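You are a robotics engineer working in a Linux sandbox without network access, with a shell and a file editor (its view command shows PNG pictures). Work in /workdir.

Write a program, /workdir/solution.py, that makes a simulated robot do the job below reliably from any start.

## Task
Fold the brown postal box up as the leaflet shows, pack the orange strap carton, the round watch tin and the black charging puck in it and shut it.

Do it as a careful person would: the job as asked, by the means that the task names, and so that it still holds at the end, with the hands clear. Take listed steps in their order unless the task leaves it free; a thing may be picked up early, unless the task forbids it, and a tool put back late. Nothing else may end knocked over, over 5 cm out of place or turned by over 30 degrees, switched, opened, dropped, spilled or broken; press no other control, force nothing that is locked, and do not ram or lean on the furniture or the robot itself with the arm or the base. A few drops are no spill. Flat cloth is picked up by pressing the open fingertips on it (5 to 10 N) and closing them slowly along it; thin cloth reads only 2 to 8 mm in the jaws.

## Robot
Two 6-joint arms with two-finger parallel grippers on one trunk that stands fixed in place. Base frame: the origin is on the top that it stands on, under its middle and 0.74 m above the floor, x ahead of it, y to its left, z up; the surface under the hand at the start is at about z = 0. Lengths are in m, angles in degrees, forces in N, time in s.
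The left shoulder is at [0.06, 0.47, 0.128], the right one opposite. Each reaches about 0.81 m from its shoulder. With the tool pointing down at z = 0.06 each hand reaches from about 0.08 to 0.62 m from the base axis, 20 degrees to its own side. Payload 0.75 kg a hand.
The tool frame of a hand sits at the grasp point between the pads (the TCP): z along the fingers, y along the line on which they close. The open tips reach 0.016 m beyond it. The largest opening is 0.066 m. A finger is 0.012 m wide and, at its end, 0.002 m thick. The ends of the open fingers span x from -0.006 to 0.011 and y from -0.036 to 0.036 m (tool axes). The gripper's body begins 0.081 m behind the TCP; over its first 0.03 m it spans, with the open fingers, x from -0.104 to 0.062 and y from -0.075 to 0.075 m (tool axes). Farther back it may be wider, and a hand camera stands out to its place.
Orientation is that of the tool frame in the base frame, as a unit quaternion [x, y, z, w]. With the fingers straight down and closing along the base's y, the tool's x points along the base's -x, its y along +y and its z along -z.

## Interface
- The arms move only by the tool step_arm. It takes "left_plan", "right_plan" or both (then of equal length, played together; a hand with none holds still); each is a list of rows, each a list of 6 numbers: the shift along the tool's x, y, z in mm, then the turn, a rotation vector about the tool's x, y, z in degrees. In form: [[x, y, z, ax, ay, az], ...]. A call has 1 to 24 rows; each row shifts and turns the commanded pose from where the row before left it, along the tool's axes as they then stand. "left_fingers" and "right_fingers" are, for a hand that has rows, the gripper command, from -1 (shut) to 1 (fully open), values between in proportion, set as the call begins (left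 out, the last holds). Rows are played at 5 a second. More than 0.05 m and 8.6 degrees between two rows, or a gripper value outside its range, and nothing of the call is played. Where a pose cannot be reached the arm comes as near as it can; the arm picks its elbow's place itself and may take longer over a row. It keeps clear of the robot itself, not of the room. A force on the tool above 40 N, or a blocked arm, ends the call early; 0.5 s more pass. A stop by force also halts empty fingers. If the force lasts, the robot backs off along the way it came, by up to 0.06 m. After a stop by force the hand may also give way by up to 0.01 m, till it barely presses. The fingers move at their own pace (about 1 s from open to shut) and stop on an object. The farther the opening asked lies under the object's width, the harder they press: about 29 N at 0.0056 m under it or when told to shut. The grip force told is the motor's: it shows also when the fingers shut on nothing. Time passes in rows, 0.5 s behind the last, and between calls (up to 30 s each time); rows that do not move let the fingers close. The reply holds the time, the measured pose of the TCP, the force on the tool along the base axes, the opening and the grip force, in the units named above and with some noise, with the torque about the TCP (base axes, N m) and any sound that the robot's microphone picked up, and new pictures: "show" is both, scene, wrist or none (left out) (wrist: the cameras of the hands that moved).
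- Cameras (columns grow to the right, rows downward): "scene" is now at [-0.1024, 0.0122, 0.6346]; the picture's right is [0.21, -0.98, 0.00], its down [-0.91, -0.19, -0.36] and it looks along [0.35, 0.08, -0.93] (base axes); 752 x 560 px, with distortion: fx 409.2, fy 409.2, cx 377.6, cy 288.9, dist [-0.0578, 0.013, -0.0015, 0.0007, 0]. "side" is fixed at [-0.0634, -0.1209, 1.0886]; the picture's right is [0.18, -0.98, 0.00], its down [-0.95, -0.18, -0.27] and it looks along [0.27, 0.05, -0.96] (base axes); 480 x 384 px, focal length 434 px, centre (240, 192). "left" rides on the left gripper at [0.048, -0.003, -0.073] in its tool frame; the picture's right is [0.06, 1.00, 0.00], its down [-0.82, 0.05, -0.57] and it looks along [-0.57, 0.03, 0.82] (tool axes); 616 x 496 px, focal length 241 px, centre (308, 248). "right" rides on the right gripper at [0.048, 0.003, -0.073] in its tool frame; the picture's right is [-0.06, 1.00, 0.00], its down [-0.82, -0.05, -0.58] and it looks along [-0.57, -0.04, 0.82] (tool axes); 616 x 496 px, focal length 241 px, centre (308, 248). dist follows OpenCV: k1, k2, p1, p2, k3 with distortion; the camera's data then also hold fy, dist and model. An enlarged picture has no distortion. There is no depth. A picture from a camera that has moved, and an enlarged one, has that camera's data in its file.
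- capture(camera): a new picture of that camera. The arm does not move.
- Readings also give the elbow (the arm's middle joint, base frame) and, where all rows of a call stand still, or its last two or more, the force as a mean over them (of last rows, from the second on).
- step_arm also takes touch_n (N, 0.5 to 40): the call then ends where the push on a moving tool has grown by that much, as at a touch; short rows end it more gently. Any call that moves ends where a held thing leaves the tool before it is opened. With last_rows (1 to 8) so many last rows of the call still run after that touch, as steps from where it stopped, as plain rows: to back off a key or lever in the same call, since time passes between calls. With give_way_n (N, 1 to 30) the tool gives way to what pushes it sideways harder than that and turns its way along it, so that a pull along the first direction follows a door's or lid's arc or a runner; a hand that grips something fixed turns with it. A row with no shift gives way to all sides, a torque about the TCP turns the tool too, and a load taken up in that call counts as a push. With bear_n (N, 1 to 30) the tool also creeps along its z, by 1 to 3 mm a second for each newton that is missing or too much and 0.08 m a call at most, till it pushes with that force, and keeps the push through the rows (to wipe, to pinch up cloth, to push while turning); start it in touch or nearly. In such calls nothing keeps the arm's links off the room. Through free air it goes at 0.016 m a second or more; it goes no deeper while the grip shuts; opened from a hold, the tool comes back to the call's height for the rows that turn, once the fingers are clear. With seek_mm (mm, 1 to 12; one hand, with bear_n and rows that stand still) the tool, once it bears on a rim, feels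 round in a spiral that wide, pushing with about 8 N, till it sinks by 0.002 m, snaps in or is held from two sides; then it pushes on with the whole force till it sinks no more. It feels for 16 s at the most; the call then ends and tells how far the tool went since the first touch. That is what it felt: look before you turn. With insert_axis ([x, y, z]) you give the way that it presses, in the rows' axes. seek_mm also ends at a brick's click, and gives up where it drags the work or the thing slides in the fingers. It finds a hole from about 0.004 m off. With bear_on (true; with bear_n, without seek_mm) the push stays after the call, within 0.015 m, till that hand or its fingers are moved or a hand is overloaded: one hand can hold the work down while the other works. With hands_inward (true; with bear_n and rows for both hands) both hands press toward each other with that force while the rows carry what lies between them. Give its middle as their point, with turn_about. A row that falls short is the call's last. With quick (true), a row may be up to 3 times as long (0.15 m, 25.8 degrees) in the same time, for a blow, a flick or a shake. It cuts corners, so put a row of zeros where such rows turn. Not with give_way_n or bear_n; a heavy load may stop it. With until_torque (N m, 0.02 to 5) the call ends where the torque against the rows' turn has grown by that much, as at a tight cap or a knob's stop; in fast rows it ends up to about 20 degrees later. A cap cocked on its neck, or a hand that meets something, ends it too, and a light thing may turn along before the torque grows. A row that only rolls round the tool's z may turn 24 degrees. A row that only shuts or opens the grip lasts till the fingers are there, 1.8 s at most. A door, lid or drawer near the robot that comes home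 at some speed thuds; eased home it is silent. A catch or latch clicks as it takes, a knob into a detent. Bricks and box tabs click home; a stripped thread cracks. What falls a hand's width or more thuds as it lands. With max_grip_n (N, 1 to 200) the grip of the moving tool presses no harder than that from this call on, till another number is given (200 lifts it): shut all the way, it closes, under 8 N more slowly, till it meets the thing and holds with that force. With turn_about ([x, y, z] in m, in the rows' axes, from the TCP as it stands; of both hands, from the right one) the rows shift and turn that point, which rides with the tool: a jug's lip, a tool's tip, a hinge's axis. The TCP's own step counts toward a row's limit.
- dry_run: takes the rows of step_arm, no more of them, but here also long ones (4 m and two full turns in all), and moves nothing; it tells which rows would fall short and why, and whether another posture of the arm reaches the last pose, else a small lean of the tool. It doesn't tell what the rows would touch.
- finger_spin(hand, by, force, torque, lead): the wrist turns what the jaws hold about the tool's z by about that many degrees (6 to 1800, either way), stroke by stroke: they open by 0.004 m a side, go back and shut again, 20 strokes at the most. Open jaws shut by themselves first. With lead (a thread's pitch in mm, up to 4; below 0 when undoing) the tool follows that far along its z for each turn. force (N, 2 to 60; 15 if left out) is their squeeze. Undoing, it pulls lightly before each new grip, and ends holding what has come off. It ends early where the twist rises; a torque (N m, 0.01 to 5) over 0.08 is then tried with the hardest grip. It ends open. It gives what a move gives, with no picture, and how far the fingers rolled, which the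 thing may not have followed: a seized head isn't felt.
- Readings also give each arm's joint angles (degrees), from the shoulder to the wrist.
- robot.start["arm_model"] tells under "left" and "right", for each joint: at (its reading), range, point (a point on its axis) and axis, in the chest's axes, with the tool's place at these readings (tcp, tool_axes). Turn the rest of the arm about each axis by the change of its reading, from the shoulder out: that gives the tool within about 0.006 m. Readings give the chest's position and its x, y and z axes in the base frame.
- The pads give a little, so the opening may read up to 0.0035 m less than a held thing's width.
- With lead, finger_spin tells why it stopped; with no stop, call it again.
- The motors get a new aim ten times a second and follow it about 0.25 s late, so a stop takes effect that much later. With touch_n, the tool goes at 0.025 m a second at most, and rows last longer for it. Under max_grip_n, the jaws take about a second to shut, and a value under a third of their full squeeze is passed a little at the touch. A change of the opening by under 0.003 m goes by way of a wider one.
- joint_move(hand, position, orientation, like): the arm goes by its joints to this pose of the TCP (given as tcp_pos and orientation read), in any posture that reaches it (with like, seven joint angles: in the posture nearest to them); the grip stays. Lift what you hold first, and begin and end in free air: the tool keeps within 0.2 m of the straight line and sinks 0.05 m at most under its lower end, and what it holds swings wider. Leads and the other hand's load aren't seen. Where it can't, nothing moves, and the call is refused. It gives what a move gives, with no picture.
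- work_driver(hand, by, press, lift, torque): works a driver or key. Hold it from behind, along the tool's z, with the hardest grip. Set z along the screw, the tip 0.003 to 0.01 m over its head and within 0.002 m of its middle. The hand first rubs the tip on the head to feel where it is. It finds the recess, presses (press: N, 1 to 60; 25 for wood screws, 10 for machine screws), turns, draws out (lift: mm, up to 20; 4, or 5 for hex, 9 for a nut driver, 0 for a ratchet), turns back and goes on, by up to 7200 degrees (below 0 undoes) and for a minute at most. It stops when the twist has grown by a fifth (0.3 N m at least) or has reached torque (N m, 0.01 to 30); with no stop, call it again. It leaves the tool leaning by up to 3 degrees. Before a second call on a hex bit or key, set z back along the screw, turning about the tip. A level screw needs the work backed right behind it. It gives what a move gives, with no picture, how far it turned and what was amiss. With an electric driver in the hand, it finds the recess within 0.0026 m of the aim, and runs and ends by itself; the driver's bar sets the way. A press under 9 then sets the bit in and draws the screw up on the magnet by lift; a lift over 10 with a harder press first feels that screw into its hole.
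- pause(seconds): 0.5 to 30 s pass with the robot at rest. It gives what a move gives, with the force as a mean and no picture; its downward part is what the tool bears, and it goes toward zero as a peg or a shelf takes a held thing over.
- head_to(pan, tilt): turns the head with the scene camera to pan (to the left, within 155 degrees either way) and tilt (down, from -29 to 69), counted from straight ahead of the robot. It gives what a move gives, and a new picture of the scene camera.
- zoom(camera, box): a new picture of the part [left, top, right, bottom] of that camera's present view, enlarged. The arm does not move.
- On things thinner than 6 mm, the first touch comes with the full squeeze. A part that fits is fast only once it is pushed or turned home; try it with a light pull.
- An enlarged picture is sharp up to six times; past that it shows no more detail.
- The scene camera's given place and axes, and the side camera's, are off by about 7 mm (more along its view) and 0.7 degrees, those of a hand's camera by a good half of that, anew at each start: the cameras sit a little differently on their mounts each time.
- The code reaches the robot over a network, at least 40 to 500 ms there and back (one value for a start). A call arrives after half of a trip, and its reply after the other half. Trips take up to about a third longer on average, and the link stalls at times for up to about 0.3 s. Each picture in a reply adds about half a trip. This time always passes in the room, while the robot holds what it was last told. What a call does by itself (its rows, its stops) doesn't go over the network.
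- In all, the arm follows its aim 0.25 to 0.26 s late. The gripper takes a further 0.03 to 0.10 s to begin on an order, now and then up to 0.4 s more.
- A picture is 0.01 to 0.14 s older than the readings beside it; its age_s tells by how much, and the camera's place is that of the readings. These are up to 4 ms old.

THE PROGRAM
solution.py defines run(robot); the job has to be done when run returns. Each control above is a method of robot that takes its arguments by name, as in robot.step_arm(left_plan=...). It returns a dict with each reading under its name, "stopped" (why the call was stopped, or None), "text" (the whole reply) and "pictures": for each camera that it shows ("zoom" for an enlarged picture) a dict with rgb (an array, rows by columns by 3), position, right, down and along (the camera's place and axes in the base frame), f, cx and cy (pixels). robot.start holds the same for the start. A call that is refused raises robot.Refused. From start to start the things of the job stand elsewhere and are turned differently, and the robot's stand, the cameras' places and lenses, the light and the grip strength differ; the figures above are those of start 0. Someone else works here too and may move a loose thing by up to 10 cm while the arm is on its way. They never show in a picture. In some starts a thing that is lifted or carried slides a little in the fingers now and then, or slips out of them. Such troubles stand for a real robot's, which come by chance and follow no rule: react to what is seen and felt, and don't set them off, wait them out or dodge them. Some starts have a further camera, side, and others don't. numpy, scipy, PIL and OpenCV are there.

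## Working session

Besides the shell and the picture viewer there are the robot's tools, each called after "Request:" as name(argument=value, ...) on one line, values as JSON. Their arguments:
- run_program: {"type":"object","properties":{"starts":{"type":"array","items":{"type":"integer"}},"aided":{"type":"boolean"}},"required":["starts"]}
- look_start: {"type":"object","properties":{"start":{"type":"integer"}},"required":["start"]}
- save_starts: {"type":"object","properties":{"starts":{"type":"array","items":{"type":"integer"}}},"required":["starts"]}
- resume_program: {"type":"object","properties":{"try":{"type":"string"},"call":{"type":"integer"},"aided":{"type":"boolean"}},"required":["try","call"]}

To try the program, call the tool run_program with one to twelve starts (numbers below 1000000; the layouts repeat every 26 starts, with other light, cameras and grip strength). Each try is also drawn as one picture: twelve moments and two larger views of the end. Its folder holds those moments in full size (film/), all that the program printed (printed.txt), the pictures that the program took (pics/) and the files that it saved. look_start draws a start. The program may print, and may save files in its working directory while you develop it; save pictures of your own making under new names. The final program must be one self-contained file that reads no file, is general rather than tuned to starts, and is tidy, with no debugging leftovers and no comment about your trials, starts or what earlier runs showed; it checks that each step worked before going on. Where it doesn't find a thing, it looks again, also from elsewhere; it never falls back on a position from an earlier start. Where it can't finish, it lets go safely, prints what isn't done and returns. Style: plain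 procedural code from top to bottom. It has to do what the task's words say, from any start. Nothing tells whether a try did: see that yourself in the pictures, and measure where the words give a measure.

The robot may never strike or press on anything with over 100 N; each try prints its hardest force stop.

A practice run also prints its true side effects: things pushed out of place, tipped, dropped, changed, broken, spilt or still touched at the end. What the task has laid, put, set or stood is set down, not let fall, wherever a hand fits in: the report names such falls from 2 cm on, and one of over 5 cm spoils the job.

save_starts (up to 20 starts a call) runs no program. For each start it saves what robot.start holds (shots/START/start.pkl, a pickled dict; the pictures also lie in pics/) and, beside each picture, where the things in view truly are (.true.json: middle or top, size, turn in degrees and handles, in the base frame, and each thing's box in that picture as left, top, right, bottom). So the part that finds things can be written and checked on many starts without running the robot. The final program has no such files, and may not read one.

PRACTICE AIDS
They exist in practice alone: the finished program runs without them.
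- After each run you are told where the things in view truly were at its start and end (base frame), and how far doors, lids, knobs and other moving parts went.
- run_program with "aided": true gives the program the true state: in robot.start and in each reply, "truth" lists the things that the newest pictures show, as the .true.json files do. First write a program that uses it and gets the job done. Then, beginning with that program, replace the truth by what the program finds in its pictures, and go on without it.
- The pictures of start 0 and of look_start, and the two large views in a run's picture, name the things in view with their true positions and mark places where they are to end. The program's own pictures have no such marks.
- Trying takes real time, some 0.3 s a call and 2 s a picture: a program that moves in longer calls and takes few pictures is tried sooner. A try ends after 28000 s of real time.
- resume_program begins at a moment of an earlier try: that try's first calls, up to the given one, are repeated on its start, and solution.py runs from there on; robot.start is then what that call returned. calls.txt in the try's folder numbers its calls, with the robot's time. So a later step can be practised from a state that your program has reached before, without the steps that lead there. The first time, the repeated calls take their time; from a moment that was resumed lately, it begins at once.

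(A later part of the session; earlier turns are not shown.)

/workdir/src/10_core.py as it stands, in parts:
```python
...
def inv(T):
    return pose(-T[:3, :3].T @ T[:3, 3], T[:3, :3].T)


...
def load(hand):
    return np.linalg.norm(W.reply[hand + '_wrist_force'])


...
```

```bash
cd /workdir; for d in runs/061_start*; do echo $d; grep -A3 '> shut_lid' $d/log.txt | cut -c1-170| grep -v '^>' | head -2; done; cat src/50_pack.py
```

```text
runs/061_start28
LOOK t1195 154,14,181 mv -0,-2,0 sh 0.77 B=88 lid=95 | err -1,2,-0.3 | true B=87 flap=87 
== mark 10 call 735 t 1199.0
runs/061_start29
LOOK t1171 156,15,180 mv -0,-2,0 sh 0.81 B=89 lid=93 | err 1,1,0.5 | true Lb=90 Rb=90 B=88 flap=86 
== mark 10 call 722 t 1174.5
runs/061_start36
runs/061_start38
LOOK t1361 152,17,180 mv -0,-2,0 sh 0.75 B=88 lid=93 | err -1,1,0.2 | true Lb=89 Rb=89 B=88 flap=86 
== mark 10 call 707 t 1368.4
runs/061_start43
LOOK t1236 154,20,180 mv -1,-4,0 sh 0.72 B=88 lid=94 | err 0,1,0.3 | true Lb=89 T=95 I=84 B=88 flap=86 
== mark 10 call 787 t 1239.3
runs/061_start44
LOOK t1096 154,16,180 mv -0,-0,0 sh 0.84 B=90 lid=93 | err -0,0,0.4 | true Lb=90 Rb=90 T=86 I=93 B=90 flap=89 
== mark 10 call 686 t 1099.3
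runs/061_start46
LOOK t1172 157,16,180 mv -0,-1,0 sh 0.79 B=88 lid=93 | err -1,1,-0.2 | true Rb=89 B=88 flap=85 
== mark 10 call 752 t 1175.8
runs/061_start47
LOOK t1123 157,18,179 mv -0,-1,0 sh 0.85 B=88 lid=93 | err -1,1,0.0 | true Rb=89 B=87 flap=87 
== mark 10 call 711 t 1126.8
runs/061_start48
LOOK t1134 158,12,180 mv 0,0,0 sh 0.15 B=28 | err -1,4,-0.1 | true Lb=90 Rb=90 T=86 I=93 B=88 flap=88 
EXC Failed('the box does not look as it should') look:725 < look:1590 < bring:1392 < shut_box:1479 < do:1491 < steps:1650
runs/061_start49
LOOK t1320 152,14,179 mv -0,-0,0 sh 0.85 B=88 lid=93 | err -0,1,0.0 | true Lb=89 B=88 flap=87 
== mark 10 call 689 t 1327.0
runs/061_start50
LOOK t1235 153,14,179 mv 0,-1,0 sh 0.82 B=90 lid=93 | err -0,1,-0.3 | true Lb=90 Rb=90 B=89 flap=88 
== mark 10 call 793 t 1238.2
runs/061_start51
LOOK t1295 152,17,179 mv -0,-2,0 sh 0.81 B=89 lid=93 | err -0,1,0.5 | true Rb=90 T=84 I=95 B=88 flap=86 
== mark 10 call 755 t 1300.0


# ---------------------------------------------------------------- finding the goods

# each good's size, its place across the box (counted toward the robot), and the least score of a match
GOODS = {'strap carton': SimpleNamespace(length=92, width=26, height=18, place=5.5, least=.7),
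         'watch tin': SimpleNamespace(length=55, width=55, height=20, place=-42, least=.58),
         'charging puck': SimpleNamespace(length=42, width=42, height=17, place=47.5, least=.75)}
# the round goods' tops: radius, and red, green and blue there
RINGS = {'watch tin': [(0, 110, 110, 110), (4, 62, 62, 62), (8.5, 45, 45, 45), (12, 135, 130, 128), (15.5, 100, 65, 62),
                       (17.5, 110, 80, 76), (20, 165, 165, 165), (25, 160, 160, 160)],
         'charging puck': [(0, 140, 140, 140), (14, 140, 140, 140), (17, 50, 50, 50), (20.5, 45, 45, 45)]}


def shade_and_redness(rgb):
    red, green = np.log(rgb[..., 0] + 15), np.log(rgb[..., 1] + 15)
    return np.dstack([green, 3 * (red - green)])


def top_face(name, yaw, cell):
    """A pattern of the good's top in the top view, and the mask within which it counts."""
    half = (GOODS[name].length / 2 + 7) // cell
    reach = np.arange(-half, half + 1) * cell
    x, y = np.moveaxis(np.stack(np.meshgrid(reach, reach, indexing='ij'), -1) @ Rz(yaw)[:2, :2], -1, 0)
    if name in RINGS:
        radii, *colours = np.transpose(RINGS[name])
        pattern = shade_and_redness(np.dstack([np.interp(np.hypot(x, y), radii, colour) for colour in colours]))
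        mask = np.hypot(x, y) < radii[-1]
    else:
        outside = np.maximum(abs(x) - GOODS[name].length / 2, abs(y) - GOODS[name].width / 2)
        pattern, mask = np.interp(outside, (-1.5, 1.5), (1, 0)), outside < 6
    return pattern.astype(np.float32), mask.astype(np.float32)


def match_good(name, picture, camera, middle, reach, cell, yaws):
    """The best match for a good's top within reach of that point: its score, x, y and yaw."""
    xs, ys = (np.arange(m - r, m + r, cell) for m, r in zip(middle, np.add(reach, GOODS[name].length / 2 + 7)))
    view = top_view(picture, camera, xs, ys, THICK + GOODS[name].height)
    if name in RINGS:
        feature = shade_and_redness(cv2.GaussianBlur(view, (0, 0), 1 / cell))
    else:
        orange = view[..., 0] / 255 * np.clip(2.7 - 6 * (view[..., 2] + 8) / (view[..., 0] + 8), 0, 1)
        feature = cv2.morphologyEx(orange, cv2.MORPH_CLOSE, np.ones((2 * int(6 / cell) + 1,) * 2))
    feature[::2] += .08  # a ripple, so that plain ground matches nothing
    best = (0, *middle, 0)
    for yaw in [0] if name in RINGS else yaws:
        pattern, mask = top_face(name, yaw, cell)
        score = np.nan_to_num(cv2.matchTemplate(feature, pattern, cv2.TM_CCOEFF_NORMED, mask=mask))
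        i, j = np.unravel_index(score.argmax(), score.shape)
        best = max(best, (score[i, j], xs[i + len(mask) // 2], ys[j + len(mask) // 2], yaw))
    return best


def locate(name, picture, camera, middle=(200, 0), reach=(260, 520)):
    """The good's pose in the base frame, or None."""
    _, x, y, yaw = match_good(name, picture, camera, middle, reach, 2, range(0, 180, 6))
    score, x, y, yaw = match_good(name, picture, camera, (x, y), (5, 5), .5, np.arange(yaw - 5, yaw + 6))
    note('  locate', name, '%.2f' % score, x, y, yaw)
    return flat_pose(x, y, yaw) if score > GOODS[name].least else None


def hand_view(hand):
    return W.robot.capture(camera=hand)['pictures'][hand], true_pose(hand) @ W.arm[hand].mount


def find_goods(wanted):
    """The poses of the goods that the head camera shows; a wanted one is also looked for with the hands' cameras."""
    picture = W.robot.capture(camera='scene')['pictures']['scene']
    goods = {name: locate(name, picture, W.head) for name in GOODS}
    for name in wanted:
        for hand, x, y in (W.front, 150, 290), (W.front, 260, 170), (W.back, 150, 290):
            if goods[name] is None:
                side = 1 if hand == 'left' else -1
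                go({hand: [at([x, y * side, 230], aim(-60 * side, -25), frame=np.eye(4))]}, speed=30, spin=8, wait=1)
                goods[name] = locate(name, *hand_view(hand))
                rest(hand, rise=0)
        if goods[name] is None:
            raise Failed(f'the {name} was not found')
    return {name: good for name, good in goods.items() if good is not None}


# ---------------------------------------------------------------- packing

LEAN = -12        # the hand leans away from its camera's side, which keeps that off the robot
GRASP, CARRY = 7.5, 68  # height of the fingertips at a good, and on the way over the walls


def cylinder(x, y, radius, heights):
    return np.array([[x + radius * c, y + radius * s, z] for c, s in zip(*cos_sin(np.arange(0, 360, 10))) for z in heights])


def obstacles(others):
    """Points on the box's edges, the other goods, the robot's post and the arm's own base."""
    points = [apply(W.box @ folded(name, W.angle), rim[0]) for name, rim in EDGES]
    for name, good in others.items():
        size = GOODS[name]
        points += [cylinder(*apply(good, X * along)[:2], size.width / 2, [THICK + size.height])
                   for along in np.linspace(-.5, .5, 7) * (size.length - size.width)]
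    return np.vstack(points + [cylinder(0, 0, 55, range(0, 300, 10)), cylinder(*W.shoulder[W.front][:2], 75, range(20, 200, 10))])


def room(goal, width, points):
    """How far the hand at that waypoint keeps from the points."""
    x, y, z = apply(inv(goal.T), points).T
    depth = TIP[2] - z
    fingers = np.max([-depth, abs(x - TIP[0]) - 5 - .17 * depth, .85 * (abs(y) - width / 2 - 2 - .62 * depth), depth - 97], 0)
    body = np.max([81 - depth, x - 62, np.maximum(-104 - x, np.minimum(-35 - x, 101 - depth)), abs(y) - 55], 0)
    return min(fingers.min(), body.min())


def over(good, grasp, height, force=(0, 0, 0)):
    """The fingertips at that height over a good, so that the leaning fingers cross the place of the grasp."""
    R = aim(grasp.azimuth, LEAN)
    spot = good[:3, 3] + Rz(grasp.azimuth) @ X * grasp.along
    return at(spot + height * Z + R[:, 2] * [7, 7, 0], R, TIP, force, np.eye(4))


def grasps(name, good, others):
    """The ways to take the good: the hand's azimuth, its place along the good and its opening; the best first."""
    ahead, points, width = -45 * W.side, obstacles(others), GOODS[name].width
    turns = range(-110, 111, 20) if name in RINGS else [wrap(yaw_of(good) + half - ahead) for half in (0, 180)]
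    options = [SimpleNamespace(azimuth=ahead + t, along=along, width=min(width + spare, OPEN)) for t in turns if abs(t) < 115
               for along in ([0] if name in RINGS else [0, -20, 20, -33, 33]) for spare in (16, 9)]
    return sorted(options, key=lambda g: abs(g.azimuth - ahead) / 50 + abs(g.along) / 12 - g.width / 1.5
                  - min(room(over(good, g, GRASP), g.width, points), 8))


def holds(name):
    return -6 < opening(W.front) - GOODS[name].width < 3 and W.reply[W.front + '_finger_force'] > 8


def pick_up(name, good, grasp):
    """Hover over a good, look at it again from close by, and grip it. Returns its pose."""
    hand = W.front
    go({hand: [over(good, grasp, 130), over(good, grasp, 55)]}, speed=25, spin=8, grip={hand: grasp.width}, wait=1)
    seen = locate(name, *hand_view(hand), good[:2, 3], (14, 14))
    swing = 0 if seen is None else wrap(2 * (yaw_of(seen) - yaw_of(good))) / 2
    if seen is None or abs(swing) > 15 or np.linalg.norm(seen[:2, 3] - good[:2, 3]) > 12:
        raise Failed(f'the {name} has been moved')
    grasp.azimuth += swing
    go({hand: [over(seen, grasp, 32)]}, speed=8)
    settle(hand)
    go({hand: [over(seen, grasp, GRASP)]}, speed=5, wait=1)
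    note('  at', name, miss(hand), grasp.along, grasp.width)
    if miss(hand)[2] > 5:
        raise Failed(f'the fingers did not get down beside the {name}')
    set_grip(hand, 0)
    go({hand: [over(seen, grasp, 38)]}, speed=8)
    if not holds(name):
        raise Failed(f'the {name} was not gripped')
    return seen


def set_down(name, place, grasp):
    """Lower the held good onto its place, let go of it, and rise."""
    hand = W.front
    go({hand: [over(place, grasp, CARRY)]}, speed=15)
    settle(hand)
    go({hand: [over(place, grasp, 30)]}, speed=7)
    settle(hand, within=1.5)
    go({hand: [over(place, grasp, GRASP - 1, -2 * Z)]}, speed=4, wait=1)
    note('  down', name, miss(hand), opening(hand))
    if miss(hand)[2] > 11:
        raise Failed(f'the {name} did not get down to its place')
    go({hand: [over(place, grasp, GRASP - 1)]}, grip={hand: min(GOODS[name].width + 10, OPEN)}, wait=3)
    go({hand: [over(place, grasp, 45)]}, speed=8)
    rest(hand)


def place_for(name):
    """Where the good belongs, and the hand's azimuth there: the carton lengthwise in the middle, a round good on each side."""
    place = W.box @ flat_pose(GOODS[name].place * W.side, 0 if name not in RINGS else 12, 90)
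    return place, wrap(yaw_of(W.box) + (90 + 90 * W.side if name in RINGS else 90))


def is_inside(name, good, margin):
    size, T = GOODS[name], inv(W.box) @ good
    reach = [size.width / 2] * 2 if name in RINGS else abs(T[:2, :2]) @ [size.length / 2, size.width / 2]
    return (abs(T[:2, 3]) + reach < np.add([73, 53], margin)).all()


def pack(name):
    """Put a good in its place in the box; one that was moved or has slipped is looked for anew."""
    for attempt in range(8):
        look()
        others, (place, turned) = find_goods([name]), place_for(name)
        good = others.pop(name)
        off = inv(W.box) @ good - inv(W.box) @ place
        if is_inside(name, good, 3) and (abs(off[0, 3]) < 4.5 or attempt > 3):
            return
        options = grasps(name, good, others)
        grasp = options[attempt // 2 % len(options)]
        try:
            good = pick_up(name, good, grasp)
            way = place[:3, 3] - good[:3, 3]
            near = pose(way * max(0, 1 - 200 / np.linalg.norm(way))) @ good
            go({W.front: [over(near, grasp, 38), over(near, grasp, CARRY)]}, speed=15)
            set_down(name, place, SimpleNamespace(azimuth=turned, along=grasp.along))
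        except Failed as trouble:
            print(f'Packing the {name} again: {trouble}')
            if holds(name):
                go({W.front: [shifted(W.front, Z * (CARRY - apply(true_pose(W.front), TIP)[2]))]}, speed=8)
                set_down(name, good, grasp)
            let_go()
    raise Failed(f'the {name} could not be packed')


def pack_goods():
    for _ in range(2):
        for name in GOODS:
            pack(name)
        look()
        if all(is_inside(name, good, 5) for name, good in find_goods(GOODS).items()):
            return
    raise Failed('the goods do not all lie in the box')
```

```bash
cd /workdir; cat dev/load.py; cat dev/ov.py; cat > dev/t_fin.py <<'E'
exec(open('/workdir/dev/load.py').read())
S=pickle.load(open('runs/061_start48/shots.pkl','rb'))
r=[s for s in S if 'fit' in s][-1]
print(r['tag'],r['ranges'],r['fit'][1]['back'],r['fit'][1]['lid'],r['fit'][2], (inv(r['box'])@r['fit'][0])[:3,3])
cv2.imwrite('/tmp/a.png',r['p']['rgb'][:,:,::-1])
E
python3 dev/t_fin.py
```

```text
import glob,sys,pickle
for f in sorted(glob.glob('/workdir/src/*.py')): exec(compile(open(f).read(),f,'exec'))
exec(open('/workdir/dev/hooks.py').read())
W.shoulder={'left':np.array([60,470,128.]),'right':np.array([60,-470,128.])}
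"""ov.py run_dir i j k ... : overlays of the look shots (green: agreeing rim points, red: others)"""
exec(open('/workdir/dev/load.py').read())
def overlay(s):
    p,cam=s['p'],s['cam']; box,ang,share=s['fit']; im=p['rgb'][:,:,::-1].copy()
    m=silhouette(p,inv(cam)@box,ang); cs,_=cv2.findContours(m,cv2.RETR_LIST,cv2.CHAIN_APPROX_NONE)
    for c in cs:
        for x,y in c[::3,0]: im[y,x]=(255,0,0)
    v=card_maps(p)[1]; cv2.putText(im,'%s %.2f'%(s['tag'],share),(10,30),0,1,(0,0,255),2)
    return np.hstack([im,cv2.cvtColor(((v+1)*127).astype(np.uint8),cv2.COLOR_GRAY2BGR)])
if __name__=='__main__':
    S=[s for s in pickle.load(open(sys.argv[1]+'/shots.pkl','rb')) if 'fit' in s]
    ims=[overlay(s) for s in S if s['tag'] in sys.argv[2:]] or [overlay(S[int(i)]) for i in sys.argv[2:]]
    w=max(i.shape[1] for i in ims); cv2.imwrite('/workdir/v/ov.jpg',np.vstack([np.pad(i,((0,0),(0,w-i.shape[1]),(0,0))) for i in ims]))
t1134 {'back': (20, 90), 'lid': (0, 93)} 70.88338113208908 96.2598436751594 0.1510574018126888 [ 6.2 -7.4  0. ]
```

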